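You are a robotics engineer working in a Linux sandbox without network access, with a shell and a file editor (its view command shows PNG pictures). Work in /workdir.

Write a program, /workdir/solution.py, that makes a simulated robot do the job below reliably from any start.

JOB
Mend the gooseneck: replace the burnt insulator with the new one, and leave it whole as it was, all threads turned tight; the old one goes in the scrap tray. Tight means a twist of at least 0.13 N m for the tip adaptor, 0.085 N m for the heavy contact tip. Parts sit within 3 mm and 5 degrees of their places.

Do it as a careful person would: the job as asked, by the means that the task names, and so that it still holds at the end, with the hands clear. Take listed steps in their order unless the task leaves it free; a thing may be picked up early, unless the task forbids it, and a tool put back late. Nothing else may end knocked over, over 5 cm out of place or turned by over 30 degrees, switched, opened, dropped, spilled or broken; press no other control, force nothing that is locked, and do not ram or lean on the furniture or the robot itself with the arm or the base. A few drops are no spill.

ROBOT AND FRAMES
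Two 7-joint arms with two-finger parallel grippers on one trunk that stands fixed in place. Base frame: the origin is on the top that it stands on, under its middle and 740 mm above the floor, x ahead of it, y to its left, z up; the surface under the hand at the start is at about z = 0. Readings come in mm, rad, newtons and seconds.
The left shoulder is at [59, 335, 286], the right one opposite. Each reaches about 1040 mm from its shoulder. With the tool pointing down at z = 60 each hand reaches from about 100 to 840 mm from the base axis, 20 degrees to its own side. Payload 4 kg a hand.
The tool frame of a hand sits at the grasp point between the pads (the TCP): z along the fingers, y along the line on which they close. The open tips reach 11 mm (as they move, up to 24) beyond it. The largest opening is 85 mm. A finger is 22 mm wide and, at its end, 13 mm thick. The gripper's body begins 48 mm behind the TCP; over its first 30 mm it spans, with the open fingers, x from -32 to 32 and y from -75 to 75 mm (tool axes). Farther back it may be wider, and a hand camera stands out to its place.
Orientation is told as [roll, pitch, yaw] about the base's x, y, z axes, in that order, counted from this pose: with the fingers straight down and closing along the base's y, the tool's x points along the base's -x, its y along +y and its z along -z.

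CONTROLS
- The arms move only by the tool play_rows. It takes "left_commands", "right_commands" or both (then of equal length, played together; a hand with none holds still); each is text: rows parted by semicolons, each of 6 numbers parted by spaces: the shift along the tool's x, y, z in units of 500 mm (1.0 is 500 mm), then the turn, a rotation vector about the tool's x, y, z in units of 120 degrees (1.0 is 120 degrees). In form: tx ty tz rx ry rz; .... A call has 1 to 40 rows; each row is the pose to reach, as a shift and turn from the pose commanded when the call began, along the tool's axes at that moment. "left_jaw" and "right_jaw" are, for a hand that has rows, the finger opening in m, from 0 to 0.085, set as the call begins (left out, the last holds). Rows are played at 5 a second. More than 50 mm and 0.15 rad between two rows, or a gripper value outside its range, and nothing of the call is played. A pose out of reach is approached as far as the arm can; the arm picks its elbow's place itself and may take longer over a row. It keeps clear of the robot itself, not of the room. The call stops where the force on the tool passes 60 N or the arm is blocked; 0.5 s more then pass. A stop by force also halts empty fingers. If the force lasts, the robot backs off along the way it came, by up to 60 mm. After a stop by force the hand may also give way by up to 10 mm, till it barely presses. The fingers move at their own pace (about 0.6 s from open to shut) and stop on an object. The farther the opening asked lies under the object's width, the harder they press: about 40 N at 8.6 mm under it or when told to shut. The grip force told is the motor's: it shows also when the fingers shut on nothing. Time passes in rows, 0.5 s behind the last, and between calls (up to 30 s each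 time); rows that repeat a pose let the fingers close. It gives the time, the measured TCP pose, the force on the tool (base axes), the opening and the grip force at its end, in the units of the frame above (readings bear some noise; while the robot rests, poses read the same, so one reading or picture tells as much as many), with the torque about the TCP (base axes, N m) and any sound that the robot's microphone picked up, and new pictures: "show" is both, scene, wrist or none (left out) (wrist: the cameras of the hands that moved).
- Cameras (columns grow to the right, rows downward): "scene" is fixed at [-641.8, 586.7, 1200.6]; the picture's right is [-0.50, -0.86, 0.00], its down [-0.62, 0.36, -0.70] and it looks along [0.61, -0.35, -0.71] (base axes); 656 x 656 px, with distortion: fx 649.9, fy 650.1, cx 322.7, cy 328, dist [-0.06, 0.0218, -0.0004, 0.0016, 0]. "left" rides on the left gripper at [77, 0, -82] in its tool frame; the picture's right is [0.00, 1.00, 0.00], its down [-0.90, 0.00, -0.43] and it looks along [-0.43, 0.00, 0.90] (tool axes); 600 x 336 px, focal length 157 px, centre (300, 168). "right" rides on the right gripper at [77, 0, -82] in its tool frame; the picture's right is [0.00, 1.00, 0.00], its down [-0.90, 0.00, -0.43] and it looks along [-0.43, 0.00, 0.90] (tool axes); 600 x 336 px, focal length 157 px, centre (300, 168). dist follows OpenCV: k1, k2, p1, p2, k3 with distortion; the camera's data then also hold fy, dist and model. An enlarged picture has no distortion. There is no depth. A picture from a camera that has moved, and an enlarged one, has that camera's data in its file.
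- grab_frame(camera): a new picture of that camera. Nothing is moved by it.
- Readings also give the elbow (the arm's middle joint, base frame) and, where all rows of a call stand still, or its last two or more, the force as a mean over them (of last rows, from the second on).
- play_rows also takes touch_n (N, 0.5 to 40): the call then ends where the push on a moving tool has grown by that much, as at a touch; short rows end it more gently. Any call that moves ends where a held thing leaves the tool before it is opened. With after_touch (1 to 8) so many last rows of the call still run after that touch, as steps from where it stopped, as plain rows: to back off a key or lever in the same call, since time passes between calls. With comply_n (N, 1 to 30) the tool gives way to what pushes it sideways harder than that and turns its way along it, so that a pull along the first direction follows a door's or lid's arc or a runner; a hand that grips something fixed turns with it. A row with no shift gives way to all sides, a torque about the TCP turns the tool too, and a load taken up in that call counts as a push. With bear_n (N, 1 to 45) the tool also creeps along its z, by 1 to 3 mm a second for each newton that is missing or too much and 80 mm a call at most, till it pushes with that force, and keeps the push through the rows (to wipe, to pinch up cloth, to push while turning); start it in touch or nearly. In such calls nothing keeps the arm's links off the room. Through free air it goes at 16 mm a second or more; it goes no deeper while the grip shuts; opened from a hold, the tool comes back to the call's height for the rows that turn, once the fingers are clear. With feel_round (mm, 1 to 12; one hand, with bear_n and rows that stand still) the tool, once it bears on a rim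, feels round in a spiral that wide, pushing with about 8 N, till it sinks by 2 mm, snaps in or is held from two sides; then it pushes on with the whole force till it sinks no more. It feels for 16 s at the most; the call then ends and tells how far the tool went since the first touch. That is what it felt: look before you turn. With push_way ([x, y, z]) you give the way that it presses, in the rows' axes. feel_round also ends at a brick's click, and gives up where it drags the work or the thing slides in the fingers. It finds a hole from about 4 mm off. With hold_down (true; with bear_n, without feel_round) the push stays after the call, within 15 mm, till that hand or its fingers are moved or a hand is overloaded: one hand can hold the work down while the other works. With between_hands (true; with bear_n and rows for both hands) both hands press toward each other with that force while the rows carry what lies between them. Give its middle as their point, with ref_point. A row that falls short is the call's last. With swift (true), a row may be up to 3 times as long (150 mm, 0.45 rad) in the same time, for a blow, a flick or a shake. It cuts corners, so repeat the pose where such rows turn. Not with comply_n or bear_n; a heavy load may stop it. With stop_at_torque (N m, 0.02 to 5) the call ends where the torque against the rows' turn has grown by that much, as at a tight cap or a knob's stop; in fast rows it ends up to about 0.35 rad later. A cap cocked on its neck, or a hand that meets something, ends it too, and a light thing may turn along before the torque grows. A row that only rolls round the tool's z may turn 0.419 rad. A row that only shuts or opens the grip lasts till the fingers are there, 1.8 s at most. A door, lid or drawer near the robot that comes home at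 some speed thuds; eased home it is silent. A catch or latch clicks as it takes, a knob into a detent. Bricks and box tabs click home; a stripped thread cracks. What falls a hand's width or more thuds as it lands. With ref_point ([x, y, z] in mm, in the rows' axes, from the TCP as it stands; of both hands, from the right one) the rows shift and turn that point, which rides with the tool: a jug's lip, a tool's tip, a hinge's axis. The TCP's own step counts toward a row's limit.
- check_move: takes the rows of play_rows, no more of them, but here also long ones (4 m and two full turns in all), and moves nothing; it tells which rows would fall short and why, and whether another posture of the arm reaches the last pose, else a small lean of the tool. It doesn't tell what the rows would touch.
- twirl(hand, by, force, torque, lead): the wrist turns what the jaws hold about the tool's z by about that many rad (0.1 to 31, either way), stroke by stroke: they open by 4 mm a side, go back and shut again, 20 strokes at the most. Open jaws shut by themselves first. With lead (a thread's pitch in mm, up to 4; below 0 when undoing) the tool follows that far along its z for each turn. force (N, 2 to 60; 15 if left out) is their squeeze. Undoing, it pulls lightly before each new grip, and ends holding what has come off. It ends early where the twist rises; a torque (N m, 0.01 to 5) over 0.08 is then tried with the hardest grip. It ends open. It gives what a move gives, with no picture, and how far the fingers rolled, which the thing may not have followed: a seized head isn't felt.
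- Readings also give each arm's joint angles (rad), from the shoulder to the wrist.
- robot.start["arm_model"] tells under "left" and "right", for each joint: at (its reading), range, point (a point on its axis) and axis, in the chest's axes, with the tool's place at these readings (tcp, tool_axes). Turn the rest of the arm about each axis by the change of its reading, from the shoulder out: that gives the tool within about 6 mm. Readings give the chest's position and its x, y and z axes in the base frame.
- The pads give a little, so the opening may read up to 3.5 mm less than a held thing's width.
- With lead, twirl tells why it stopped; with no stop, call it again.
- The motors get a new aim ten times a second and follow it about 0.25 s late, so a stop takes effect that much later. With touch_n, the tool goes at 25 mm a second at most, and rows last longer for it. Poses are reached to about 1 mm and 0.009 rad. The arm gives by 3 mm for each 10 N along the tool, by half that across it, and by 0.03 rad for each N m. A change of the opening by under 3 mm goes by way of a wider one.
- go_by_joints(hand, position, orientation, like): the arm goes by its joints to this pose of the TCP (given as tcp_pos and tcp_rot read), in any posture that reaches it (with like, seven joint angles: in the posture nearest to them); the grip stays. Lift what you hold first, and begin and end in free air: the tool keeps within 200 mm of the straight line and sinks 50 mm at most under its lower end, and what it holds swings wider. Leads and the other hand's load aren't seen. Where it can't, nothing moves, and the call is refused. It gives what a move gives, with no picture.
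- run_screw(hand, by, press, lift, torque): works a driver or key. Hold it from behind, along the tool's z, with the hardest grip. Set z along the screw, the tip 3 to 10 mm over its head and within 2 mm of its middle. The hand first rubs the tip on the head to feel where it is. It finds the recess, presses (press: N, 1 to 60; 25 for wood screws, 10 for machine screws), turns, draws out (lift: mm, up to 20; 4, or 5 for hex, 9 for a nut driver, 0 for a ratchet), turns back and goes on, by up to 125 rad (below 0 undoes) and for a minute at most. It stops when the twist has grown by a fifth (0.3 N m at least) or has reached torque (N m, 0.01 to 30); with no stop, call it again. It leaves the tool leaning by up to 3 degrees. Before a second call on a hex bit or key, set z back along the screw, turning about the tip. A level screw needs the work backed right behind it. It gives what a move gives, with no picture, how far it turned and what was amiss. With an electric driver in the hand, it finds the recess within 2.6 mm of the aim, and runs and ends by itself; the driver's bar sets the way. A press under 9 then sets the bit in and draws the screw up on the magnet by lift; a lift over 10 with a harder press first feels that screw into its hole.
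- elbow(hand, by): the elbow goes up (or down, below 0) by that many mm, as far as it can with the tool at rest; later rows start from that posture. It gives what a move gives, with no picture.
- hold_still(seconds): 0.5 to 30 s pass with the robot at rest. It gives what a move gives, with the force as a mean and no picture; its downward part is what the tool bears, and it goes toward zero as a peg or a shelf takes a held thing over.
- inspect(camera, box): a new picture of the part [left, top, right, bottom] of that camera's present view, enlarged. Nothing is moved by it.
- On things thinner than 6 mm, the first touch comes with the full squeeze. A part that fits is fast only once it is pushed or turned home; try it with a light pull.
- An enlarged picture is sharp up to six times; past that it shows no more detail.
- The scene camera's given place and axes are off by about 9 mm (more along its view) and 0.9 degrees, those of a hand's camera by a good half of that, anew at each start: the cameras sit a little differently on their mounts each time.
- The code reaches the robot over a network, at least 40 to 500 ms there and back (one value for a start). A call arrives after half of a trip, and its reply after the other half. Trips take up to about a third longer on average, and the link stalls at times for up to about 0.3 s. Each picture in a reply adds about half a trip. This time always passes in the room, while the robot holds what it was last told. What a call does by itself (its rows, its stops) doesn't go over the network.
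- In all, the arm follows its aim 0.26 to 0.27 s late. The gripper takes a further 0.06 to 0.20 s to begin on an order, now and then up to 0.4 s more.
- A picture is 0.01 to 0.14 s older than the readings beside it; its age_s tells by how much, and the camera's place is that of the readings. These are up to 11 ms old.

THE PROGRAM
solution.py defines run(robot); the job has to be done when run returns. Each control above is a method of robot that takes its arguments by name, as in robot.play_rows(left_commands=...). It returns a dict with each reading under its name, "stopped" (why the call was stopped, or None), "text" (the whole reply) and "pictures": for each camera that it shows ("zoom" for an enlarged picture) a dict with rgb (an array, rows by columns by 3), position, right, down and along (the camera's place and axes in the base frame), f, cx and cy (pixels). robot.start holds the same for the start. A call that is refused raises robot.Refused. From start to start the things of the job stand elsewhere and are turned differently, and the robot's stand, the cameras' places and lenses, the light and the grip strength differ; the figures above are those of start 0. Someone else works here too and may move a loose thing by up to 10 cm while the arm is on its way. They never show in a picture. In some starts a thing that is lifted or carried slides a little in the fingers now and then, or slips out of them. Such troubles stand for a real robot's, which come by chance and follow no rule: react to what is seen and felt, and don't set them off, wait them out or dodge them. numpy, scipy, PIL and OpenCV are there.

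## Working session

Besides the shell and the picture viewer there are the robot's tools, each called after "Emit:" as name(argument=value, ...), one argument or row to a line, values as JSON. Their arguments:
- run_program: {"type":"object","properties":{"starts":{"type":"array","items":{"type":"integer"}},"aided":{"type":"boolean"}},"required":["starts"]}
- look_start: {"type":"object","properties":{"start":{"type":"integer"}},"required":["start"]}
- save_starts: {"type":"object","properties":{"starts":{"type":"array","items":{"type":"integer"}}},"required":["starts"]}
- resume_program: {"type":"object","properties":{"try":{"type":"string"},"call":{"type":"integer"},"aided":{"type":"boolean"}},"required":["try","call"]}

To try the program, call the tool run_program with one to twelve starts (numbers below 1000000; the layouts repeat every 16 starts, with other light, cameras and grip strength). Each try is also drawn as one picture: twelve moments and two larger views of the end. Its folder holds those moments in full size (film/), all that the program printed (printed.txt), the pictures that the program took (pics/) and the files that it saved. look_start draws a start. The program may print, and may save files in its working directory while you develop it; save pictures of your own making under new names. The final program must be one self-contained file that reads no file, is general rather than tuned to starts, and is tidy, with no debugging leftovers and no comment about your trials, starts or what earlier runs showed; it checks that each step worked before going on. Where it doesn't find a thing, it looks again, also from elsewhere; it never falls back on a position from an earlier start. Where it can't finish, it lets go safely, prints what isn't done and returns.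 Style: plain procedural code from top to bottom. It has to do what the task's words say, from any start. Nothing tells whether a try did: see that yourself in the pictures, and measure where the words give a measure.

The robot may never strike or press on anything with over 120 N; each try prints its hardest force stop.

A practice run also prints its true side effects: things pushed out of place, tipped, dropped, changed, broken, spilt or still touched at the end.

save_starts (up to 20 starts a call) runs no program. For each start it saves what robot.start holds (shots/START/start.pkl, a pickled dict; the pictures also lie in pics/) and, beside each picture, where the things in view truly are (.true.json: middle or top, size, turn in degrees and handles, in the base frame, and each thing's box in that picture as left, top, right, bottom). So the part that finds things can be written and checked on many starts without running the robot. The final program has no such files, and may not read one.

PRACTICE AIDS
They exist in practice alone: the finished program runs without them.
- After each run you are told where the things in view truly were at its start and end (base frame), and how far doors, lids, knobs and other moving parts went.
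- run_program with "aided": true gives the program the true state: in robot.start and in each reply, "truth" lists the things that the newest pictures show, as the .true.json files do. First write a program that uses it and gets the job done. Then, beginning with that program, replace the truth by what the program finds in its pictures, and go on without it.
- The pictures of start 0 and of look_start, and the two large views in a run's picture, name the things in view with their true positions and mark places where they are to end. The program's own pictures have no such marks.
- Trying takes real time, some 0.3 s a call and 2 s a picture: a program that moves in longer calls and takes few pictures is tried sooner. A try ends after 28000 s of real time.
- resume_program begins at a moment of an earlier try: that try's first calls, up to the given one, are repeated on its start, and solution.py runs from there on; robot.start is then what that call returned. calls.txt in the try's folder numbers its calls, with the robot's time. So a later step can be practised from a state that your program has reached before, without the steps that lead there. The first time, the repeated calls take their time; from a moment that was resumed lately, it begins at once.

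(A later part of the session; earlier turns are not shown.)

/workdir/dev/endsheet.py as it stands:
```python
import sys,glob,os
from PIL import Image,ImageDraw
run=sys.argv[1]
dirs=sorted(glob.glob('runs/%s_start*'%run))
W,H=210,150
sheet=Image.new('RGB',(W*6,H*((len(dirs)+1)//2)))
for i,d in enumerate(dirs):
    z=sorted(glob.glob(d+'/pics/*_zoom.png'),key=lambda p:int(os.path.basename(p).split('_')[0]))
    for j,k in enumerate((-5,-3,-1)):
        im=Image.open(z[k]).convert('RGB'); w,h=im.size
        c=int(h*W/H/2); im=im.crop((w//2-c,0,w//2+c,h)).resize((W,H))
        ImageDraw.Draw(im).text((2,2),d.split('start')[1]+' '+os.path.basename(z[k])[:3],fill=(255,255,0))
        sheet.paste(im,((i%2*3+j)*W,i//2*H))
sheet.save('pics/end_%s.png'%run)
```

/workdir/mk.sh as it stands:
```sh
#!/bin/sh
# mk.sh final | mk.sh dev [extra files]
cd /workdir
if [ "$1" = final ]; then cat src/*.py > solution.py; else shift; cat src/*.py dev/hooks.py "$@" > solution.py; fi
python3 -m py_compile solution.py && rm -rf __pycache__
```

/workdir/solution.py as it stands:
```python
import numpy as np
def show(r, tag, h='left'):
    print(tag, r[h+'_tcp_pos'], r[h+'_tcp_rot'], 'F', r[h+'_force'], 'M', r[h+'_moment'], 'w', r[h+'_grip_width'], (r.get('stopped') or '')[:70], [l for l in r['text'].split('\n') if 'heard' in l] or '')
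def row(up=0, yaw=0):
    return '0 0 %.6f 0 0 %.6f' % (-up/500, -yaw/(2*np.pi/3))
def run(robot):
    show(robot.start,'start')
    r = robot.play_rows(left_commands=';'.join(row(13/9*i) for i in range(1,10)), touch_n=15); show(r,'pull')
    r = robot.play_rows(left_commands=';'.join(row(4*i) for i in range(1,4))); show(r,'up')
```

```bash
cd /workdir; sed -n 1,490p src/4_job.py
```

```text
# ---------------------------------------------------------------- finding the parts

def home_of(name):
    return np.array([S.neck[0], S.neck[1], PARTS[name].home, 0, 0])


def note_place(name, place):
    S.place[name] = S.last_seen[name] = place
    if not on_neck(place):  # the bench under a known part counts as free
        S.bare |= apart(GRID, point_on(place, length_of(name) / 2)) < 30


def lose(hand):
    """Notes that the hand's part is gone and where to look for it. Gives its name."""
    S.fallen, S.load[hand] = S.load[hand].name, None
    S.last_seen[S.fallen] = np.r_[tool(hand)[0][:2], 0, 0, 0]
    return S.fallen


def close_view(hand, name, place):
    if stands(place):
        return zoom(hand, point_on(place, 0.85 * length_of(name)), 70)
    return zoom(hand, point_on(place, 0.5 * length_of(name)), 60 + length_of(name))


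def postures(name, centre, reach, step):
    """Places at which the part could stand round a point, and those at which it could lie."""
    centre = np.r_[centre[:2], 0, 0, 0]
    headings = np.arange(0, np.pi if is_ring(name) else TURN, 0.2)
    standing = around(centre, reach, step)
    lying = around(centre + np.pi / 2 * PITCH, reach, 2 * step, headings)
    standing[:, 2], lying[:, 2] = floor_at(standing), floor_at(lying) + radius_of(name)
    return [standing, moved_along(lying, -length_of(name) / 2)]


def spot_part(view, name, kinds, span):
    """The best place of these kinds for the part in the view, and by how much it is like enough."""
    fits = [fit(view, name, places, span) for places in kinds if len(places)]
    found, score = max(fits, key=lambda pair: pair[1])
    if on_neck(found):
        return np.maximum(found, home_of(name)), score - SURE
    return found, score - PARTS[name].sure


def confirm(hand, name, leeway=0.1):
    """Looks closely where the part is taken to be, and notes its place, or that it isn't there.
    Where the part is expected, a poorer likeness by that leeway will do."""
    place = S.place.pop(name)
    if on_neck(place):
        kinds = [home_of(name) + np.arange(-2, 22)[:, None] * Z]
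    elif is_ring(name):
        kinds = postures(name, point_on(place, length_of(name) / 2), 12, 1.5)
    else:
        kinds = [around(place, 12, 1.5, [0] if stands(place) else [-0.2, -0.1, 0, 0.1, 0.2])]
    found, margin = spot_part(close_view(hand, name, place), name, kinds, 1.0)
    if margin > -leeway:
        note_place(name, found if axis_of(found) @ axis_of(place) > -0.7 else end_for_end(name, found))
    return name in S.place


def with_neighbours(point):
    """The point, and those of six round it that are near the bare bench."""
    points = [point[:3] + 200 * toward(angle) for angle in HEX * np.arange(6)]
    return [point[:3]] + [point for point in points if S.bare[apart(GRID, point) < 110].any()]


def open_bench(hand, name, eye):
    """The cells at which a lost part may be found: on the bench, plate or tray, not behind one of
    the known things as seen from the eye, and not where a search was misled before."""
    cells = cv2.dilate(S.bare.astype(np.uint8), np.ones((7, 7) if is_ring(name) else (1, 1)))
    cells |= floor_at(GRID) > 0
    things = obstacles(hand)
    for ball in things[(things[:, 3] >= 9) & (things[:, 2] < eye[2] - 60)]:
        scale = (eye[2] - 10) / (eye[2] - ball[2])
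        cells &= apart(GRID, eye + scale * (ball[:3] - eye)) > scale * (ball[3] + 3)
    for point in S.followed:
        cells &= apart(GRID, point) > 25
    return cells > 0


def scan(hand, name, station):
    """Looks for the part on the gooseneck and on the bench round a point."""
    view = look(hand)
    mark_bare([view])
    cells, finds = open_bench(hand, name, view.position), []
    for centre in with_neighbours(station):
        kinds = [places[cells[cell_of(point_on(places, length_of(name) / 2))]]
                 for places in postures(name, centre, 126, 2)]
        kinds.append(home_of(name) + np.arange(0, 22)[:, None] * Z)
        finds.append(spot_part(zoom(hand, np.r_[centre[:2], 20], 330), name, kinds, 2.5))
    found, margin = max(finds, key=lambda pair: pair[1])
    if margin <= 0:
        return False
    if name == 'nozzle' and not stands(found):
        view = close_view(hand, name, found)
        found = right_way_round(view, fit(view, name, around(found, 6, 1.5))[0])
    S.place[name] = found
    return confirm(hand, name, 0)


def search(name):
    """Looks for the part round where it was last seen, from several sides, and then from farther off."""
    last = S.last_seen[name]
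    stations = [(last, roll) for roll in (np.pi, 1.6, 4.7)]
    stations += [(point, np.pi) for point in with_neighbours(last)[1:]]
    for station, roll in stations:
        hands = sorted((S.worker, other(S.worker)), key=lambda hand: apart(station, SHOULDER[hand]) > 800)
        for hand in hands:
            if go(hand, overhead(hand, station, 290, roll), jaw=85) is not None:
                if scan(hand, name, station):
                    S.followed.append(point_on(S.place[name], length_of(name) / 2))
                    return
                break
    S.followed = []
    raise Setback('the %s is not to be seen' % name)


def align_camera(hand, name):
    """Finds the error of the camera's mount by looking at one part from several sides.
    Tells whether there was room for that."""
    start, views, places, stations = S.aim[hand], [], [], 0
    for rise, turn in ((45, 0), (45, 1), (20, -1), (0, 1), (0, 0)):
        goals = [np.r_[S.place[name][:2], start[2:]] + rise * Z + share * turn * YAW for share in (1, 0.6)]
        if go(hand, goals) is None:
            continue
        stations += 1
        view = close_view(hand, name, S.place[name])
        found, score = locate(view, name, S.place[name], 24)
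        if score > SURE:
            views, places, S.place[name] = views + [view], places + [found], found
        if rise:
            look(hand)
    if stations < 4:
        return False
    if len(views) < 4:
        raise Setback('the %s is not clearly seen' % name)
    place = calibrate(views, name, places)[0]
    place, misfit = calibrate(views, name, [locate(view, name, place, 2)[0] for view in views])
    if misfit > 1.5:
        raise Setback('the views of the %s disagree' % name)
    note_place(name, place)
    S.aligned.add(hand)
    return True


def look_round(hand):
    rolls = (1.05, np.pi, 5.24)
    angle = bearing(hand, S.aim[hand])
    for roll in rolls[::1 if S.aim[hand][3] - angle < np.pi else -1]:
        pose = np.r_[S.aim[hand][:3], angle + roll, 0]
        if first_short_row(hand, rows_along(S.aim[hand], [pose], 40, 1.0)) is None:
            play(hand, [pose, pose])
        look(hand)
    S.wood[hand] = wood_colour([view for view in S.views if view.hand == hand])


def find_the_gooseneck():
    for hand in HANDS:
        again = hand in S.wood  # then it looks from somewhere else than before
        angle = bearing(hand, S.aim[hand]) - OUTWARD[hand] * 0.3 * again
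        radius = min(apart(S.aim[hand], SHOULDER[hand]), 450)  # so that the camera clears the wall
        pose = np.r_[SHOULDER[hand][:2] + radius * toward(angle)[:2], S.aim[hand][2:]]
        if apart(pose, S.aim[hand]) > 10 and first_short_row(hand, [pose]) is None:
            play(hand, [pose])
        look_round(hand)
    S.neck = find_gooseneck(S.views)
    if S.neck is None:
        raise Setback('the gooseneck is not in sight')
    mark_bare(S.views)
    find_bench_ends()
    S.worker = min(HANDS, key=lambda hand: abs(apart(S.neck, SHOULDER[hand]) - 520))
    S.carriers = S.worker, other(S.worker)


def measure_the_gooseneck():
    hand = S.worker
    note_place('nozzle', home_of('nozzle'))
    goal = go(hand, overhead(hand, S.neck, 245, np.pi + OUTWARD[hand] * 1.6), jaw=50)
    if goal is None or not align_camera(hand, 'nozzle'):
        raise Setback('the gooseneck is out of reach')
    site = find_gooseneck(S.views, S.neck)
    S.neck = np.r_[S.place['nozzle'][:2], S.neck[2] if site is None else site[2]]
    S.hex = S.neck[2]
    for name in ('guard', 'head', 'burnt insulator'):
        note_place(name, home_of(name))
    S.window = [wrist_limit(hand, -1), wrist_limit(hand, 1)]
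    S.tray, S.leaflet = find_tray(S.views), find_leaflet(S.views)
    mark_bare(S.views)
    find_bench_ends()
    red = match(S.views, [('red', 1.0, border(-5, 5, 5, 10, 3))], [0], 0.15, S.neck, 450)
    S.last_seen['new insulator'] = np.r_[S.neck[:2], 0, 0, 0]
    if red is not None:
        note_place('new insulator', np.r_[red[:2], 0, 0, 0])


def wrist_limit(hand, sense):
    """The farthest yaw to which the hand can turn over the gooseneck in that sense, with a little
    room to spare toward the other arm."""
    end = bearing(hand, S.neck) + ROLLS[-(sense > 0)]
    spot = S.neck[:2] + 5 * unit(SHOULDER[other(hand)][:2] - S.neck[:2])
    for height in (165, 205, 290):
        start = np.r_[spot, height, S.aim[hand][3], 0]
        rows = [start] + rows_along(start, [start + (end - start[3]) * YAW], 40, 0.15)
        short = first_short_row(hand, rows)
        end = rows[-1 if short is None else max(short - 2, 0)][3]
    return end


# ---------------------------------------------------------------- picking up and setting down

def opening(name):
    return 2 * radius_of(name) + 15


def hover_height(name):
    return max(55, length_of(name) + 40 - PARTS[name].grip)


def overlap(name):
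    """How far the fingers reach down the standing part, and so how far it can slide in them."""
    return length_of(name) + 24 - PARTS[name].grip


def pads_at(hand, point, yaw, pitch):
    """The pose that has the pads' ends at the point, raised by as much as their corners dip."""
    dip = 8 * (np.cos(pitch) - 1) + 11 * abs(np.sin(pitch))
    return pose_at(hand, point + dip * UP - 16 * fingers(yaw, pitch), yaw, pitch)


def standing_grasps(hand, name, place, style):
    """Poses for gripping a standing part: plain ones from straight above, or also those for
    tight places, which lean or take the part near the pads' edge."""
    yaws = S.hex + HEX * np.arange(6) if name == 'head' else bearing(hand, place) + style.rolls
    pads = point_on(place, PARTS[name].grip - 16)
    return [pads_at(hand, pads + offset * toward(yaw), yaw, pitch)
            for yaw, pitch, offset in lattice(yaws, style.pitches, style.offsets)]


def lying_grasps(hand, name, place, style):
    """Poses for gripping a lying part. In the plain ones the hand leans over its top end, so that
    it leans back once the part stands; the others mostly serve to carry it elsewhere."""
    tilts = lattice([0, np.pi], style.pitches)
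    if style is PLAIN:
        tilts = [(0, 0.9), (0, 1.05), (np.pi, -0.55), (np.pi, -0.67), (np.pi, -0.8)]
    shifts, rises = 2 * np.array([0] if is_ring(name) else style.offsets), [0]
    if name == 'nozzle' and style is not PLAIN:  # also near its ends, and high enough to clear the plate
        shifts, rises = np.r_[shifts, -22, 22], [0, 9]
    poses = []
    for side, pitch in tilts:
        lean = pitch * np.cos(side)
        height = place[2] - radius_of(name) + 2 + 24 * np.cos(lean) + 11 * abs(np.sin(lean))
        along = PARTS[name].waist - 8.5 + 24 * np.sin(lean) + 11 * np.cos(lean)
        for offset, rise in lattice(shifts, rises):
            point = point_on(place, along + offset)
            poses.append(pose_at(hand, np.r_[point[:2], height + rise], place[3] + side, pitch))
    if is_ring(name) and style is not PLAIN:  # by its end faces, for where it has rolled against something
        middle, yaws = point_on(place, PARTS[name].waist), place[3] + np.array([-0.5, 0.5]) * np.pi
        poses += [pads_at(hand, middle + offset * toward(yaw), yaw, pitch)
                  for yaw, pitch, offset in lattice(yaws, style.pitches, style.offsets)]
    return poses


def grasps(hand, name, place, style):
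    """The poses to which the hand comes down for gripping the part in that style."""
    poses = (standing_grasps if stands(place) else lying_grasps)(hand, name, place, style)
    if is_ring(name) and not stands(place):  # either end may become its top
        poses += lying_grasps(hand, name, end_for_end(name, place), style)
    return [pose - onward(pose, style.depth) for pose in poses]


def easy_to_grip(hand, name, place):
    return bool(ranked(hand, grasps(hand, name, place, PLAIN), opening(name)))


def in_the_way(name):
    """The parts on the bench that stand close by this one and higher than it."""
    place = S.place[name]
    return [neighbour for neighbour, spot in S.place.items()
            if stands(spot) and (length_of(neighbour) > length_of(name) or not stands(place))
            and not (on_neck(spot) or on_neck(place) or in_tray(neighbour)) and apart(spot, place) < SPACING]


def approach(name, user):
    """Brings a hand over the part, by preference its user. Gives the hand, the style of its grasp
    and which of that style it is."""
    place, neighbours, hands = S.place[name], in_the_way(name), (user, other(user))
    styles = [PLAIN] if on_neck(place) else [PLAIN, CRAMPED]
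    tries = [(hand, style, 2) for hand in hands for style in styles]
    if not on_neck(place) and not neighbours:  # room is reckoned amply, and the hand feels its way
        for style, least in ((SLANTING, 2), (CRAMPED, -3), (SLANTING, -3)):
            tries += [(hand, style, least) for hand in hands]
    for hand, style, least in tries:
        poses = grasps(hand, name, place, style)
        goals = ranked(hand, poses, opening(name), place, least, style.depth)
        goal = go(hand, goals, hover_height(name), opening(name))
        if goal is not None:
            return hand, style, [pose is goal for pose in poses].index(True)
    if neighbours:
        set_down(grab(neighbours[0], S.worker), S.worker)
        raise Setback('the %s stood in the way of the %s' % (neighbours[0], name))
    del S.place[name]
    raise Setback('no hand can get at the %s' % name)


def hover(name, user):
    """Ends with a hand over the part, which it has just seen. Gives the hand, the pose to come
    down to and the shift from there to the grasp."""
    to_align = set(HANDS) - S.aligned
    for _ in range(6):
        if name not in S.place:
            search(name)
        expected = S.place[name]
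        hand, style, index = approach(name, user)
        if hand in to_align:
            to_align.remove(hand)
            try:
                align_camera(hand, name)
            except Setback:
                del S.place[name]
                raise
        elif confirm(hand, name):
            place = S.place[name]
            if apart(place, expected) < 4 and axis_of(place) @ axis_of(expected) > 0.9:
                goal = grasps(hand, name, place, style)[index]
                inward = onward(goal, style.depth)
                if first_short_row(hand, [goal + hover_height(name) * Z, goal, goal + inward]) is None:
                    return hand, goal, inward
    raise Setback('the %s is not where it seems to be' % name)


def close_on(hand, name, goal, inward, width):
    """Goes down and in to the part and shuts the fingers, which should come to that width."""
    play(hand, [np.r_[S.aim[hand][:3], goal[3:]]])
    free = lower(hand, goal, 0, 4) <= 3
    entry = S.aim[hand]
    if free and inward.any():
        shift(hand, inward, 4, touch_n=3)
        free = np.linalg.norm(entry + inward - S.aim[hand]) < 4
    if not free or abs(set_jaw(hand, 0) - width) > 2:
        play(hand, [entry], 8, jaw=opening(name))
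        if not on_neck(S.place[name]):  # it may stand or lie otherwise than it seemed
            del S.place[name]
        raise Setback('the fingers do not get round the %s' % name)


def grab(name, user):
    """Grips the part and lifts it. Gives the hand that has it."""
    hand, goal, inward = hover(name, user)
    place = S.place[name]
    if is_ring(name) and axis_of(place) @ frame(goal)[:, 2] > 0:
        place = end_for_end(name, place)
    by_ends = abs(axis_of(place) @ frame(goal)[:, 1]) > 0.7
    width = PARTS[name].width if stands(place) else length_of(name) if by_ends else 2 * radius_of(name)
    close_on(hand, name, goal, inward, width)
    if name == 'head' and on_neck(place):
        unscrew(hand)
        place = np.r_[place[:2], tool(hand)[0][2] - PARTS[name].grip, 0, 0]
    position, axes = tool(hand)
    centred = [1, by_ends, 1]  # the pads centre the part between them
    S.load[hand] = SimpleNamespace(name=name, foot=(place[:3] - position) @ axes * centred,
                                   axis=unit(axis_of(place) @ frame(S.aim[hand]) * centred))
    del S.place[name]
    S.followed = []
    out = S.aim[hand] - inward
    lift = PARTS[name].draw if on_neck(place) else 35
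    play(hand, rows_along(S.aim[hand], [out, out + 12 * Z], 4) + [out + lift * Z], 12)
    check_load(hand)
    return hand


def check_load(hand):
    if S.read[hand + '_grip_width'] < 8:
        raise Setback('the %s is no longer in the fingers' % lose(hand))


def upright_pitch(hand):
    """The hand's pitch at which the part in it stands upright; a right angle if there is none."""
    x, y, z = S.load[hand].axis
    return np.pi / 2 if abs(y) > 0.7 else np.arctan2(x, -z)


def holding_pose(hand, point, height, yaw, pitch):
    """The pose that brings the held part's axis, at that height over its foot, to the point."""
    load = S.load[hand]
    offset = frame([0, 0, 0, yaw, pitch]) @ (load.foot + height * load.axis)
    return pose_at(hand, point[:3] - offset, yaw, pitch)


def upright_poses(hand, place, tilt=0.0):
    """Poses that stand the held part on the place, tilted by up to that much to ease the hand's lean."""
    tilt = np.clip(upright_pitch(hand), -tilt, tilt)
    foot = place[:3] + radius_of(S.load[hand].name) * abs(np.sin(tilt)) * UP
    pitch = upright_pitch(hand) - tilt
    return [holding_pose(hand, foot, 0, bearing(hand, place) + roll, pitch) for roll in ROLLS]


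def held_place(hand, pose):
    load, axes = S.load[hand], frame(pose)
    x, y, z = axes @ load.axis
    return np.r_[pose[:3] + axes @ load.foot, np.arctan2(y, x), np.arccos(np.clip(z, -1, 1))]


def release(hand, place):
    """Lets the part go at that place and rises. Tells whether it is then seen there."""
    name, S.load[hand], before = S.load[hand].name, None, tool(hand)[0]
    if name == 'head':
        S.hex = S.aim[hand][3]
    set_jaw(hand, opening(name))
    note_place(name, place)
    if apart(tool(hand)[0], before) > 3:  # an arm that was pushing has sprung aside
        take_measured_aim(hand)
        play(hand, [np.r_[before[:2], S.aim[hand][2:]]] * 2, 4)
    play(hand, [S.aim[hand] + hover_height(name) * Z] * 2, 15)
    return confirm(hand, name)


def free_spots(hands, old_place):
    """Points on the bare bench that these hands can get at, the handiest first."""
    clear = cv2.distanceTransform(S.bare.astype(np.uint8), cv2.DIST_L2, 5) * CELL
    free = (clear > 28) & (apart(GRID, S.neck) > 110) & (apart(GRID, old_place) > 50)
    cost = apart(GRID, S.neck) - 2 * np.minimum(clear, 60)
    for hand in hands:
        free &= np.abs(apart(GRID, SHOULDER[hand]) - 475) < 190
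    for name, place in S.place.items():
        distance = apart(GRID, point_on(place, length_of(name) / 2))
        free &= distance > 95
        cost += 3 * np.maximum(SPACING - distance, 0) * (not on_neck(place))
    if S.tray is not None:
        free &= ~within(GRID, S.tray, -100, 100, 85)
    for column, distance in ((SHOULDER['left'], 220), (SHOULDER['right'], 220), (0 * UP, 170)):
        cost += 4 * np.maximum(distance - apart(GRID, column), 0)
    if len(hands) == 1 and S.tray is not None and apart(S.tray, SHOULDER[S.worker]) > 650:
        cost += 100 * (apart(GRID, S.tray) < 300)  # the way to the tray is kept for handing over
    spots = []
    while free.any() and len(spots) < 25:
        spots.append(np.r_[GRID[free][np.argmin(cost[free])], 0, 0, 0])
        free &= apart(GRID, spots[-1]) > 35
    return spots


def set_down(hand, user):
    """Puts the held part on a free spot for its user: upright if the grip allows, else lying
    so that it can be righted there."""
    name = S.load[hand].name
    upright = abs(upright_pitch(hand)) < 1.1
    tilts = (0, 0.45) if upright and is_ring(name) else (0,)  # a tilted ring settles on its foot
    for tilt, spot in product(tilts, free_spots({hand, user}, S.last_seen[name])):
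        if upright:
            poses = upright_poses(hand, spot, tilt) if easy_to_grip(user, name, spot) else []
        else:
            pitch = upright_pitch(hand) - np.copysign(np.pi / 2, upright_pitch(hand))
            poses = [holding_pose(hand, spot[:3] + radius_of(name) * UP, PARTS[name].waist,
                                  bearing(hand, spot) + roll, pitch) for roll in ROLLS]
            poses = [pose for pose in poses if easy_to_grip(user, name, held_place(hand, pose))]
        goal = go(hand, ranked(hand, poses, opening(name))[:6], 25 + SLIDE)
        if goal is not None:
            check_load(hand)
            if lower(hand, goal, 16, 2.5) < overlap(name):
                return release(hand, held_place(hand, goal))
            shift(hand, 40 * Z, 15)
            S.bare &= apart(GRID, spot) > 15
    raise Setback('there is no free spot for the %s' % name)


def take(name, user, righting=True):
    """Ends with the part in its user's fingers, if need be by way of a spot on the bench."""
    for _ in range(4):
        hand = grab(name, user)
        if hand == user and (not righting or abs(upright_pitch(hand)) < 0.05):
            return
        set_down(hand, user)
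    raise Setback('the %s could not be gripped upright' % name)


# ---------------------------------------------------------------- the threads

def flats_yaw(sense, offset=0.0):
    """The first yaw, going through the wrist's range in that sense, at which the pads meet the
    head's flats, or lie by that offset to them."""
    start = S.window[sense < 0]
    return start + sense * ((sense * (S.hex + offset - start)) % HEX)


def check_turn(hand, sense):
    """Where the last turn in that sense fell short, cuts the wrist's range and keeps its larger part."""
    if 'out of reach' in S.read['text']:
        low, high = S.aim[hand][3] + np.sort(sense * np.array([-0.15, 0.5]))
        S.window = max([S.window[0], low], [high, S.window[1]], key=lambda ends: ends[1] - ends[0])
        raise Setback('the wrist does not turn that far')
```

```bash
cd /workdir; sed -n 560,760p src/4_job.py
```

```text
def tighten(hand):
    """Turns on in small steps. Tells whether the twist got high enough. It is read right after
    each step, as the pads creep, and as a mean over three steps, as it is noisy."""
    twists = []
    while len(twists) < 24 and S.aim[hand][3] - 0.07 > S.window[0]:
        shift(hand, -0.07 * YAW)
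        twists.append(S.read[hand + '_moment'][2])
        if S.read[hand + '_grip_width'] < 13:  # the pads still lie on the flats
            S.hex = S.aim[hand][3]
        check_turn(hand, -1)
        if sum(twists[-3:]) > 3 * TIGHT:
            return True
    return False


# ---------------------------------------------------------------- the steps of the job

def take_off(name):
    if name in S.place and not on_neck(S.place[name]) and stands(S.place[name]):
        return
    take(name, S.worker)
    if not set_down(S.worker, S.worker):
        raise Setback('the %s is not where it was put' % name)


def in_tray(name):
    known = name in S.place and S.tray is not None
    return known and not on_neck(S.place[name]) and within(S.place[name], S.tray, -65, 65, 50)


def tray_poses(hand, height):
    """Poses that bring what is that far beyond the TCP to the middle of the tray."""
    return [pose_at(hand, np.r_[S.tray[:2], 14] - height * fingers(yaw, pitch), yaw, pitch)
            for yaw, pitch in lattice(bearing(hand, S.tray) + ROLLS, PITCHES)]


def look_for_tray(hand):
    """Notes the tray's site as seen from over it, or else from the bench around."""
    for station in with_neighbours(S.neck if S.tray is None else S.tray):
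        for roll in (np.pi, 1.3, 5.0):
            if go(hand, overhead(hand, station, 290, roll)) is None:
                break
            site = find_tray([look(hand)])
            if site is not None:
                S.tray = site
                return
    raise Setback('the scrap tray is not in sight')


def scrap_burnt_insulator():
    name = 'burnt insulator'
    if S.tray is None:
        look_for_tray(S.worker)
    if name not in S.place:
        search(name)
    fell, S.fallen = S.fallen == name, None  # after a fall it is taken up once more, to be set down
    if in_tray(name) and not fell:
        return
    target = S.place[name] if in_tray(name) else None
    hands = [hand for hand in S.carriers if ranked(hand, tray_poses(hand, 18), opening(name), target)]
    if not hands:
        S.tray = None
        raise Setback('the scrap tray is out of reach')
    hand = hands[0]
    take(name, hand, righting=False)
    for _ in range(3):
        goal = go(hand, ranked(hand, tray_poses(hand, 18), opening(name)), 90)
        if goal is None:
            S.carriers = other(hand), hand
            set_down(hand, other(hand))
            raise Setback('the %s hand does not get to the tray' % hand)
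        if tray_is_there(look(hand)):
            break
        look_for_tray(hand)
    else:
        raise Setback('the scrap tray is not where it seems to be')
    check_load(hand)
    if lower(hand, goal, 8, 3) > 10:
        S.tray = None
        raise Setback('the hand met something over the tray')
    if not release(hand, np.r_[held_place(hand, S.aim[hand])[:2], 4, 0, 0]):
        search(name)
    elif not tray_is_there(look(hand)):
        look_for_tray(hand)
    if not in_tray(name):
        raise Setback('the burnt insulator is not in the tray')


def push_home(hand, name, goal):
    """Lowers the held part onto its seat, feeling round where it catches. Tells whether it went on."""
    down = (-UP @ S.axes[hand]).tolist()
    if lower(hand, goal, 3, 2.5) > (3 if name == 'nozzle' else 1.5) and not S.snapped:
        play(hand, [S.aim[hand]] * 3, feel_round=4, bear_n=10, push_way=down)
    if name == 'nozzle':
        play(hand, [S.aim[hand]] * 14, bear_n=15, push_way=down)
        return S.snapped
    return tool(hand)[0][2] - goal[2] < (2.5 if name == 'head' else overlap(name) - 2)


def put_on(name):
    """Sets the part on the gooseneck; the head as far as the start of its thread."""
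    hand = S.worker
    seat = home_of(name) + (THREAD * Z if name == 'head' else 0)
    take(name, hand)
    goal = go(hand, ranked(hand, upright_poses(hand, seat), opening(name), seat), PARTS[name].draw)
    if goal is None:
        raise Setback('the hand does not get over the gooseneck')
    check_load(hand)
    S.snapped = False
    if not push_home(hand, name, goal):
        play(hand, [np.r_[goal[:2], S.aim[hand][2] + 12, goal[3:]]] * 2, 4)
        check_load(hand)
        if not push_home(hand, name, goal):
            raise Setback('the %s does not go on' % name)
    if not release(hand, seat) or S.place[name][2] - seat[2] > 2.5:
        raise Setback('the %s does not sit in its place' % name)
    if name == 'nozzle' and not S.snapped:
        raise Setback('the nozzle has come loose again')


def back_off():
    """After a setback: sets down what is held and lifts the hand clear."""
    for hand in HANDS:
        if S.neck is None or S.resting[hand]:
            continue
        if S.load[hand]:
            check_load(hand)
            shift(hand, np.clip(290 - S.aim[hand][2], 0, PARTS[S.load[hand].name].draw) * Z, 12)
            set_down(hand, hand)
        else:
            set_jaw(hand, np.clip(S.read[hand + '_grip_width'], 46, 85))
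            shift(hand, np.clip(260 - S.aim[hand][2], 0, 70) * Z, 15)


def persist(step, *arguments):
    """Tries a step several times. Tells whether it got done."""
    S.barred = []
    for attempt in range(7):
        try:
            if attempt:
                back_off()
            step(*arguments)
            return True
        except (Setback, S.robot.Refused) as setback:
            print('Setback:', setback)
    return False


def clear_hands():
    """Lets go of what is still held, low over the bare bench, and draws the arms back."""
    for hand in HANDS:
        if S.load[hand]:
            go(hand, [pose for spot in free_spots({hand}, S.neck)[:5] for pose in overhead(hand, spot)[:6]])
            lower(hand, np.r_[S.aim[hand][:2], 25], 0, 2.5)
            release(hand, held_place(hand, S.aim[hand]))
        if S.neck is not None and not S.resting[hand]:
            rest(hand)


def begin(robot):
    S.robot, S.read = robot, dict(robot.start)
    S.aim, S.axes, S.wood, S.place, S.last_seen = {}, {}, {}, {}, {}
    S.neck = S.tray = S.leaflet = S.fallen = None
    S.views, S.followed, S.aligned, S.undone = [], [], set(), 0.0
    S.bare = np.zeros(GRID.shape[:2], bool)
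    S.mount = {hand: np.zeros(6) for hand in HANDS}
    S.load = dict.fromkeys(HANDS)
    S.resting = dict.fromkeys(HANDS, False)
    S.first_view = {hand: (make_view(hand, robot.start['pictures'][hand]), tool(hand)) for hand in HANDS}
    for hand in HANDS:
        take_measured_aim(hand)
    S.goal = dict(S.aim)


def run(robot):
    begin(robot)
    steps = [('find the gooseneck', find_the_gooseneck),
             ('measure the gooseneck', measure_the_gooseneck),
             ('take off the nozzle', take_off, 'nozzle'),
             ('take off the spatter guard', take_off, 'guard'),
             ('loosen the tip adaptor', loosen_adaptor),
             ('unscrew the adaptor with diffuser and tip', take_off, 'head'),
             ('put the burnt insulator in the scrap tray', scrap_burnt_insulator),
             ('put on the new insulator', put_on, 'new insulator'),
             ('set in the adaptor with diffuser and tip', put_on, 'head'),
             ('turn the threads tight', screw_in_head),
             ('put on the spatter guard', put_on, 'guard'),
             ('push on the nozzle', put_on, 'nozzle')]
    while steps and persist(*steps[0][1:]):
        steps.pop(0)
    if steps:
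        persist(back_off)
    persist(clear_hands)
    print('Not done: %s.' % '; '.join(step[0] for step in steps) if steps else 'The gooseneck is mended.')
```

```bash
cd /workdir; cp -r src src_068; ./mk.sh final; cp solution.py /tmp/final_068.py; wc -l solution.py; python3 -m pyflakes solution.py 2>&1 | head
```

```text
1620 solution.py
python3.13: No module named pyflakes
```

Emit:
run_program(
  starts=[184,185,186,187,188,189,190,191,192,193,194,195],
)

```text
start 184: the program ran to its end; ended at 619 s after 380 calls; force stops 0; side effects: none; picture: runs/068_start184/film.png
truly, at the start (base frame, mm): insulator middle [17.0, -106.0, 8.0], turned 128.0 degrees; heavy contact tip middle [108.0, -205.0, 182.0], turned 90.0 degrees; push-on nozzle middle [108.0, -205.0, 165.0], turned 90.0 degrees; scrap top [106.0, 129.0, 4.0], turned 88.0 degrees
truly, at the end (base frame, mm): insulator middle [108.0, -205.0, 133.0], turned -141.0 degrees; spatter guard middle [108.0, -205.0, 178.0], turned 91.0 degrees; heavy contact tip middle [108.0, -205.0, 182.0], turned 102.0 degrees; push-on nozzle middle [108.0, -205.0, 165.0], turned 91.0 degrees; burnt insulator middle [98.0, 135.0, 12.0], turned 36.0 degrees; scrap top [106.0, 129.0, 4.0], turned 88.0 degrees; scrap tray middle [106.0, 129.0, 13.0], turned 88.0 degrees; inlet guide middle [198.0, 75.0, 20.0], turned 88.0 degrees
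The gooseneck is mended.

start 185: the program ran to its end; ended at 498 s after 284 calls; force stops 0; side effects: none; picture: runs/068_start185/film.png
truly, at the start (base frame, mm): insulator middle [64.0, -121.0, 8.0], turned -170.0 degrees; push-on nozzle middle [158.0, -155.0, 165.0], turned 90.0 degrees; scrap top [96.0, 177.0, 4.0], turned 56.0 degrees; inlet guide middle [248.0, 125.0, 20.0], turned 88.0 degrees
truly, at the end (base frame, mm): spatter guard middle [158.0, -155.0, 178.0], turned 90.0 degrees; heavy contact tip middle [158.0, -155.0, 182.0], turned 64.0 degrees; push-on nozzle middle [158.0, -155.0, 165.0], turned 90.0 degrees; burnt insulator middle [94.0, 176.0, 12.0], turned 50.0 degrees; scrap top [96.0, 177.0, 4.0], turned 56.0 degrees; scrap tray middle [96.0, 177.0, 13.0], turned 56.0 degrees; inlet guide middle [248.0, 125.0, 20.0], turned 88.0 degrees
The gooseneck is mended.

start 186: the program ran to its end; ended at 558 s after 272 calls; force stops 0; side effects: none; picture: runs/068_start186/film.png
truly, at the start (base frame, mm): insulator middle [31.0, 159.0, 8.0], turned -153.0 degrees; heavy contact tip middle [210.0, 292.0, 182.0], turned -135.0 degrees; push-on nozzle middle [210.0, 292.0, 165.0], turned -135.0 degrees; scrap top [142.0, 45.0, 4.0], turned -135.0 degrees; grooved drive roll middle [274.0, 2.0, 10.0], turned -141.0 degrees; leaflet middle [556.0, 228.0, 133.0], turned -142.0 degrees; scrap tray middle [142.0, 45.0, 13.0], turned -135.0 degrees
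truly, at the end (base frame, mm): spatter guard middle [210.0, 292.0, 178.0], turned -136.0 degrees; heavy contact tip middle [210.0, 292.0, 182.0], turned 176.0 degrees; push-on nozzle middle [210.0, 292.0, 165.0], turned -95.0 degrees; burnt insulator middle [140.0, 40.0, 12.0], turned -133.0 degrees; scrap top [142.0, 45.0, 4.0], turned -135.0 degrees
The gooseneck is mended.

start 187: the program ran to its end; ended at 565 s after 366 calls; force stops 0; side effects: none; picture: runs/068_start187/film.png
truly, at the start (base frame, mm): insulator middle [137.0, -255.0, 8.0], turned -146.0 degrees; heavy contact tip middle [203.0, -285.0, 182.0], turned -45.0 degrees; push-on nozzle middle [203.0, -285.0, 165.0], turned -45.0 degrees; scrap top [435.0, -405.0, 4.0], turned -6.0 degrees; leaflet middle [309.0, 54.0, 133.0], turned -30.0 degrees; grooved drive roll middle [493.0, -221.0, 10.0], turned -51.0 degrees
truly, at the end (base frame, mm): spatter guard middle [203.0, -285.0, 178.0], turned -68.0 degrees; heavy contact tip middle [203.0, -285.0, 182.0], turned -70.0 degrees; push-on nozzle middle [203.0, -285.0, 165.0], turned -45.0 degrees; burnt insulator middle [436.0, -409.0, 12.0], turned 9.0 degrees; scrap top [435.0, -405.0, 4.0], turned -6.0 degrees; leaflet middle [309.0, 54.0, 133.0], turned -30.0 degrees
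The gooseneck is mended.

start 188: the program ran to its end; ended at 516 s after 280 calls; force stops 0; side effects: none; picture: runs/068_start188/film.png
truly, at the start (base frame, mm): insulator middle [308.0, -80.0, 8.0], turned 30.0 degrees; heavy contact tip middle [158.0, -155.0, 182.0], turned 90.0 degrees; push-on nozzle middle [158.0, -155.0, 165.0], turned 90.0 degrees; scrap top [51.0, 172.0, 4.0], turned 110.0 degrees
truly, at the end (base frame, mm): spatter guard middle [158.0, -155.0, 178.0], turned 90.0 degrees; heavy contact tip middle [158.0, -155.0, 182.0], turned 65.0 degrees; push-on nozzle middle [158.0, -155.0, 165.0], turned 90.0 degrees; burnt insulator middle [54.0, 178.0, 12.0], turned 35.0 degrees; scrap top [51.0, 172.0, 4.0], turned 110.0 degrees; inlet guide middle [248.0, 125.0, 20.0], turned 88.0 degrees; scrap tray middle [51.0, 172.0, 13.0], turned 110.0 degrees
The gooseneck is mended.

start 189: the program ran to its end; ended at 554 s after 320 calls; force stops 0; side effects: none; picture: runs/068_start189/film.png
truly, at the start (base frame, mm): insulator middle [241.0, -220.0, 8.0], turned 135.0 degrees; heavy contact tip middle [203.0, -285.0, 182.0], turned -45.0 degrees; push-on nozzle middle [203.0, -285.0, 165.0], turned -45.0 degrees; scrap top [424.0, -359.0, 4.0], turned -40.0 degrees; leaflet middle [251.0, 27.0, 133.0], turned -42.0 degrees; inlet guide middle [337.0, -547.0, 20.0], turned -47.0 degrees; grooved drive roll middle [493.0, -221.0, 10.0], turned -51.0 degrees; scrap tray middle [424.0, -359.0, 13.0], turned -40.0 degrees
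truly, at the end (base frame, mm): insulator middle [202.0, -285.0, 133.0], turned 110.0 degrees; gas diffuser middle [203.0, -285.0, 162.0], turned -89.0 degrees; spatter guard middle [202.0, -285.0, 178.0], turned -46.0 degrees; heavy contact tip middle [203.0, -285.0, 182.0], turned -109.0 degrees; push-on nozzle middle [203.0, -285.0, 165.0], turned -166.0 degrees; burnt insulator middle [426.0, -361.0, 12.0], turned -131.0 degrees; scrap top [424.0, -359.0, 4.0], turned -40.0 degrees; leaflet middle [251.0, 27.0, 133.0], turned -42.0 degrees
Setback: the new insulator slipped out of the fingers
The gooseneck is mended.

start 190: the program ran to its end; ended at 691 s after 463 calls; force stops 0; side effects: none; picture: runs/068_start190/film.png
truly, at the start (base frame, mm): insulator middle [313.0, -461.0, 8.0], turned -149.0 degrees; heavy contact tip middle [203.0, -285.0, 182.0], turned -45.0 degrees; push-on nozzle middle [203.0, -285.0, 165.0], turned -45.0 degrees; scrap top [433.0, -331.0, 4.0], turned -64.0 degrees; leaflet middle [361.0, 58.0, 133.0], turned -33.0 degrees; grooved drive roll middle [493.0, -221.0, 10.0], turned -51.0 degrees
truly, at the end (base frame, mm): insulator middle [203.0, -285.0, 133.0], turned -93.0 degrees; gas diffuser middle [203.0, -285.0, 162.0], turned -51.0 degrees; spatter guard middle [202.0, -285.0, 178.0], turned -57.0 degrees; heavy contact tip middle [203.0, -285.0, 182.0], turned -73.0 degrees; push-on nozzle middle [203.0, -285.0, 165.0], turned 123.0 degrees; burnt insulator middle [438.0, -331.0, 12.0], turned -108.0 degrees; scrap top [434.0, -331.0, 4.0], turned -64.0 degrees; leaflet middle [361.0, 58.0, 133.0], turned -33.0 degrees
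Setback: the nozzle slipped out of the fingers
The gooseneck is mended.

start 191: the program ran to its end; ended at 543 s after 281 calls; force stops 0; side effects: none; picture: runs/068_start191/film.png
truly, at the start (base frame, mm): insulator middle [195.0, 49.0, 8.0], turned 13.0 degrees; push-on nozzle middle [92.0, 105.0, 165.0], turned -90.0 degrees; scrap top [100.0, -129.0, 4.0], turned 97.0 degrees; leaflet middle [290.0, 414.0, 133.0], turned -90.0 degrees; grooved drive roll middle [342.0, -55.0, 10.0], turned -96.0 degrees
truly, at the end (base frame, mm): spatter guard middle [93.0, 105.0, 178.0], turned -117.0 degrees; heavy contact tip middle [92.0, 105.0, 182.0], turned -90.0 degrees; push-on nozzle middle [92.0, 105.0, 165.0], turned -90.0 degrees; burnt insulator middle [99.0, -130.0, 12.0], turned -27.0 degrees; scrap top [100.0, -129.0, 4.0], turned 97.0 degrees; inlet guide middle [2.0, -175.0, 20.0], turned -92.0 degrees; scrap tray middle [100.0, -129.0, 13.0], turned 97.0 degrees
The gooseneck is mended.

start 192: the program ran to its end; ended at 537 s after 308 calls; force stops 0; side effects: none; picture: runs/068_start192/film.png
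truly, at the start (base frame, mm): insulator middle [153.0, 58.0, 8.0], turned -95.0 degrees; push-on nozzle middle [42.0, 155.0, 165.0], turned -90.0 degrees; scrap top [82.0, -179.0, 4.0], turned -124.0 degrees; leaflet middle [272.0, 398.0, 133.0], turned -78.0 degrees
truly, at the end (base frame, mm): spatter guard middle [42.0, 154.0, 178.0], turned -113.0 degrees; heavy contact tip middle [42.0, 155.0, 182.0], turned -83.0 degrees; push-on nozzle middle [42.0, 155.0, 165.0], turned -106.0 degrees; burnt insulator middle [82.0, -180.0, 12.0], turned -143.0 degrees; scrap top [82.0, -179.0, 4.0], turned -124.0 degrees; inlet guide middle [-48.0, -125.0, 20.0], turned -92.0 degrees; scrap tray middle [82.0, -179.0, 13.0], turned -124.0 degrees
Setback: the head slipped out of the fingers
The gooseneck is mended.

start 193: the program ran to its end; ended at 633 s after 372 calls; force stops 0; side effects: none; picture: runs/068_start193/film.png
truly, at the start (base frame, mm): insulator middle [189.0, -135.0, 8.0], turned 34.0 degrees; heavy contact tip middle [108.0, -205.0, 182.0], turned 90.0 degrees; push-on nozzle middle [108.0, -205.0, 165.0], turned 90.0 degrees; scrap top [72.0, 135.0, 4.0], turned 103.0 degrees
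truly, at the end (base frame, mm): spatter guard middle [108.0, -205.0, 178.0], turned 106.0 degrees; heavy contact tip middle [108.0, -205.0, 182.0], turned 98.0 degrees; push-on nozzle middle [108.0, -205.0, 165.0], turned 70.0 degrees; burnt insulator middle [68.0, 139.0, 12.0], turned 26.0 degrees; scrap top [72.0, 135.0, 4.0], turned 103.0 degrees; scrap tray middle [72.0, 135.0, 13.0], turned 103.0 degrees; inlet guide middle [198.0, 75.0, 20.0], turned 88.0 degrees
The gooseneck is mended.

start 194: the program ran to its end; ended at 549 s after 283 calls; force stops 0; side effects: none; picture: runs/068_start194/film.png
truly, at the start (base frame, mm): insulator middle [258.0, -178.0, 8.0], turned -85.0 degrees; heavy contact tip middle [158.0, -155.0, 182.0], turned 90.0 degrees; push-on nozzle middle [158.0, -155.0, 165.0], turned 90.0 degrees; scrap top [47.0, 164.0, 4.0], turned 75.0 degrees; inlet guide middle [248.0, 125.0, 20.0], turned 88.0 degrees
truly, at the end (base frame, mm): spatter guard middle [158.0, -155.0, 178.0], turned 90.0 degrees; heavy contact tip middle [158.0, -155.0, 182.0], turned 66.0 degrees; push-on nozzle middle [158.0, -155.0, 165.0], turned 90.0 degrees; burnt insulator middle [44.0, 165.0, 12.0], turned 52.0 degrees; scrap top [47.0, 164.0, 4.0], turned 75.0 degrees; scrap tray middle [47.0, 164.0, 13.0], turned 75.0 degrees; inlet guide middle [248.0, 125.0, 20.0], turned 88.0 degrees
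The gooseneck is mended.

start 195: the program ran to its end; ended at 612 s after 296 calls; force stops 0; side effects: none; picture: runs/068_start195/film.png
truly, at the start (base frame, mm): insulator middle [286.0, 198.0, 8.0], turned 152.0 degrees; heavy contact tip middle [210.0, 292.0, 182.0], turned -135.0 degrees; push-on nozzle middle [210.0, 292.0, 165.0], turned -135.0 degrees; scrap top [173.0, 74.0, 4.0], turned -122.0 degrees; grooved drive roll middle [274.0, 2.0, 10.0], turned -141.0 degrees; leaflet middle [565.0, 223.0, 133.0], turned -150.0 degrees
truly, at the end (base frame, mm): insulator middle [210.0, 292.0, 133.0], turned -179.0 degrees; spatter guard middle [209.0, 292.0, 178.0], turned 13.0 degrees; heavy contact tip middle [210.0, 292.0, 182.0], turned -137.0 degrees; push-on nozzle middle [210.0, 292.0, 165.0], turned 165.0 degrees; burnt insulator middle [177.0, 78.0, 12.0], turned -117.0 degrees; scrap top [173.0, 74.0, 4.0], turned -122.0 degrees
The gooseneck is mended.
```

```bash
cd /workdir; python3 dev/endsheet.py 068; ls pics/end_068.png; for d in runs/068_start*; do echo "$d: $(cat $d/printed.txt | tr '\n' '|')"; done
```

```text
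pics/end_068.png
runs/068_start184: The gooseneck is mended.|
runs/068_start185: The gooseneck is mended.|
runs/068_start186: The gooseneck is mended.|
runs/068_start187: The gooseneck is mended.|
runs/068_start188: The gooseneck is mended.|
runs/068_start189: Setback: the new insulator slipped out of the fingers|The gooseneck is mended.|
runs/068_start190: Setback: the nozzle slipped out of the fingers|The gooseneck is mended.|
runs/068_start191: The gooseneck is mended.|
runs/068_start192: Setback: the head slipped out of the fingers|The gooseneck is mended.|
runs/068_start193: The gooseneck is mended.|
runs/068_start194: The gooseneck is mended.|
runs/068_start195: The gooseneck is mended.|
```

View /workdir/pics/end_068.png

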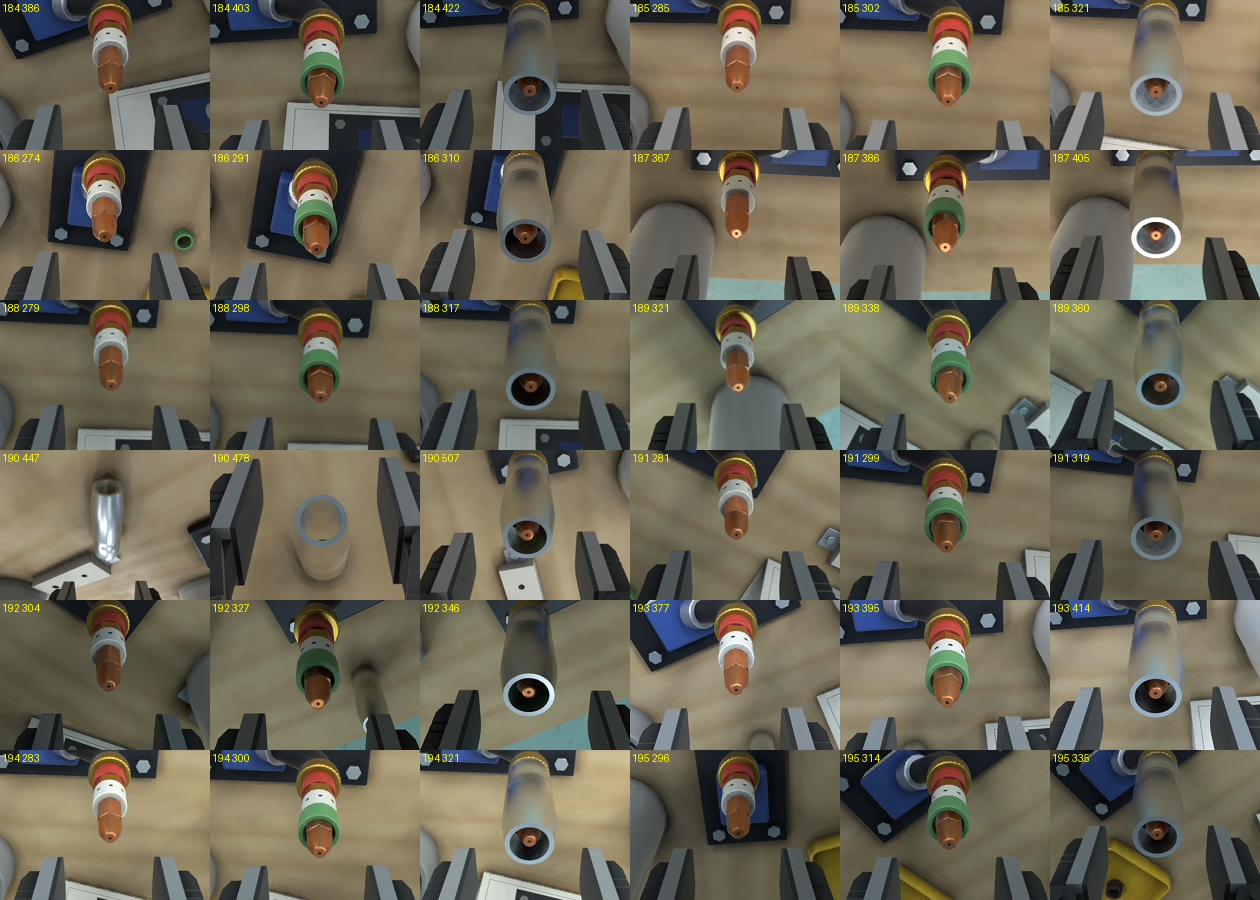

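```bash
cd /workdir; ls runs/068_start184 | head; sed -n 325,336p runs/068_start184/calls.txt | cut -c1-260; cmp solution.py /tmp/final_068.py && echo same
```

```text
calls.txt
film
film.png
pics
printed.txt
solution.py
325 526.9 s play_rows
326 529.2 s play_rows
327 532.1 s play_rows
328 533.1 s play_rows
329 535.4 s play_rows
330 538.1 s play_rows
331 539.3 s play_rows
332 540.7 s play_rows
333 541.6 s play_rows
334 542.5 s play_rows
335 543.3 s play_rows
336 544.2 s play_rows
same
```

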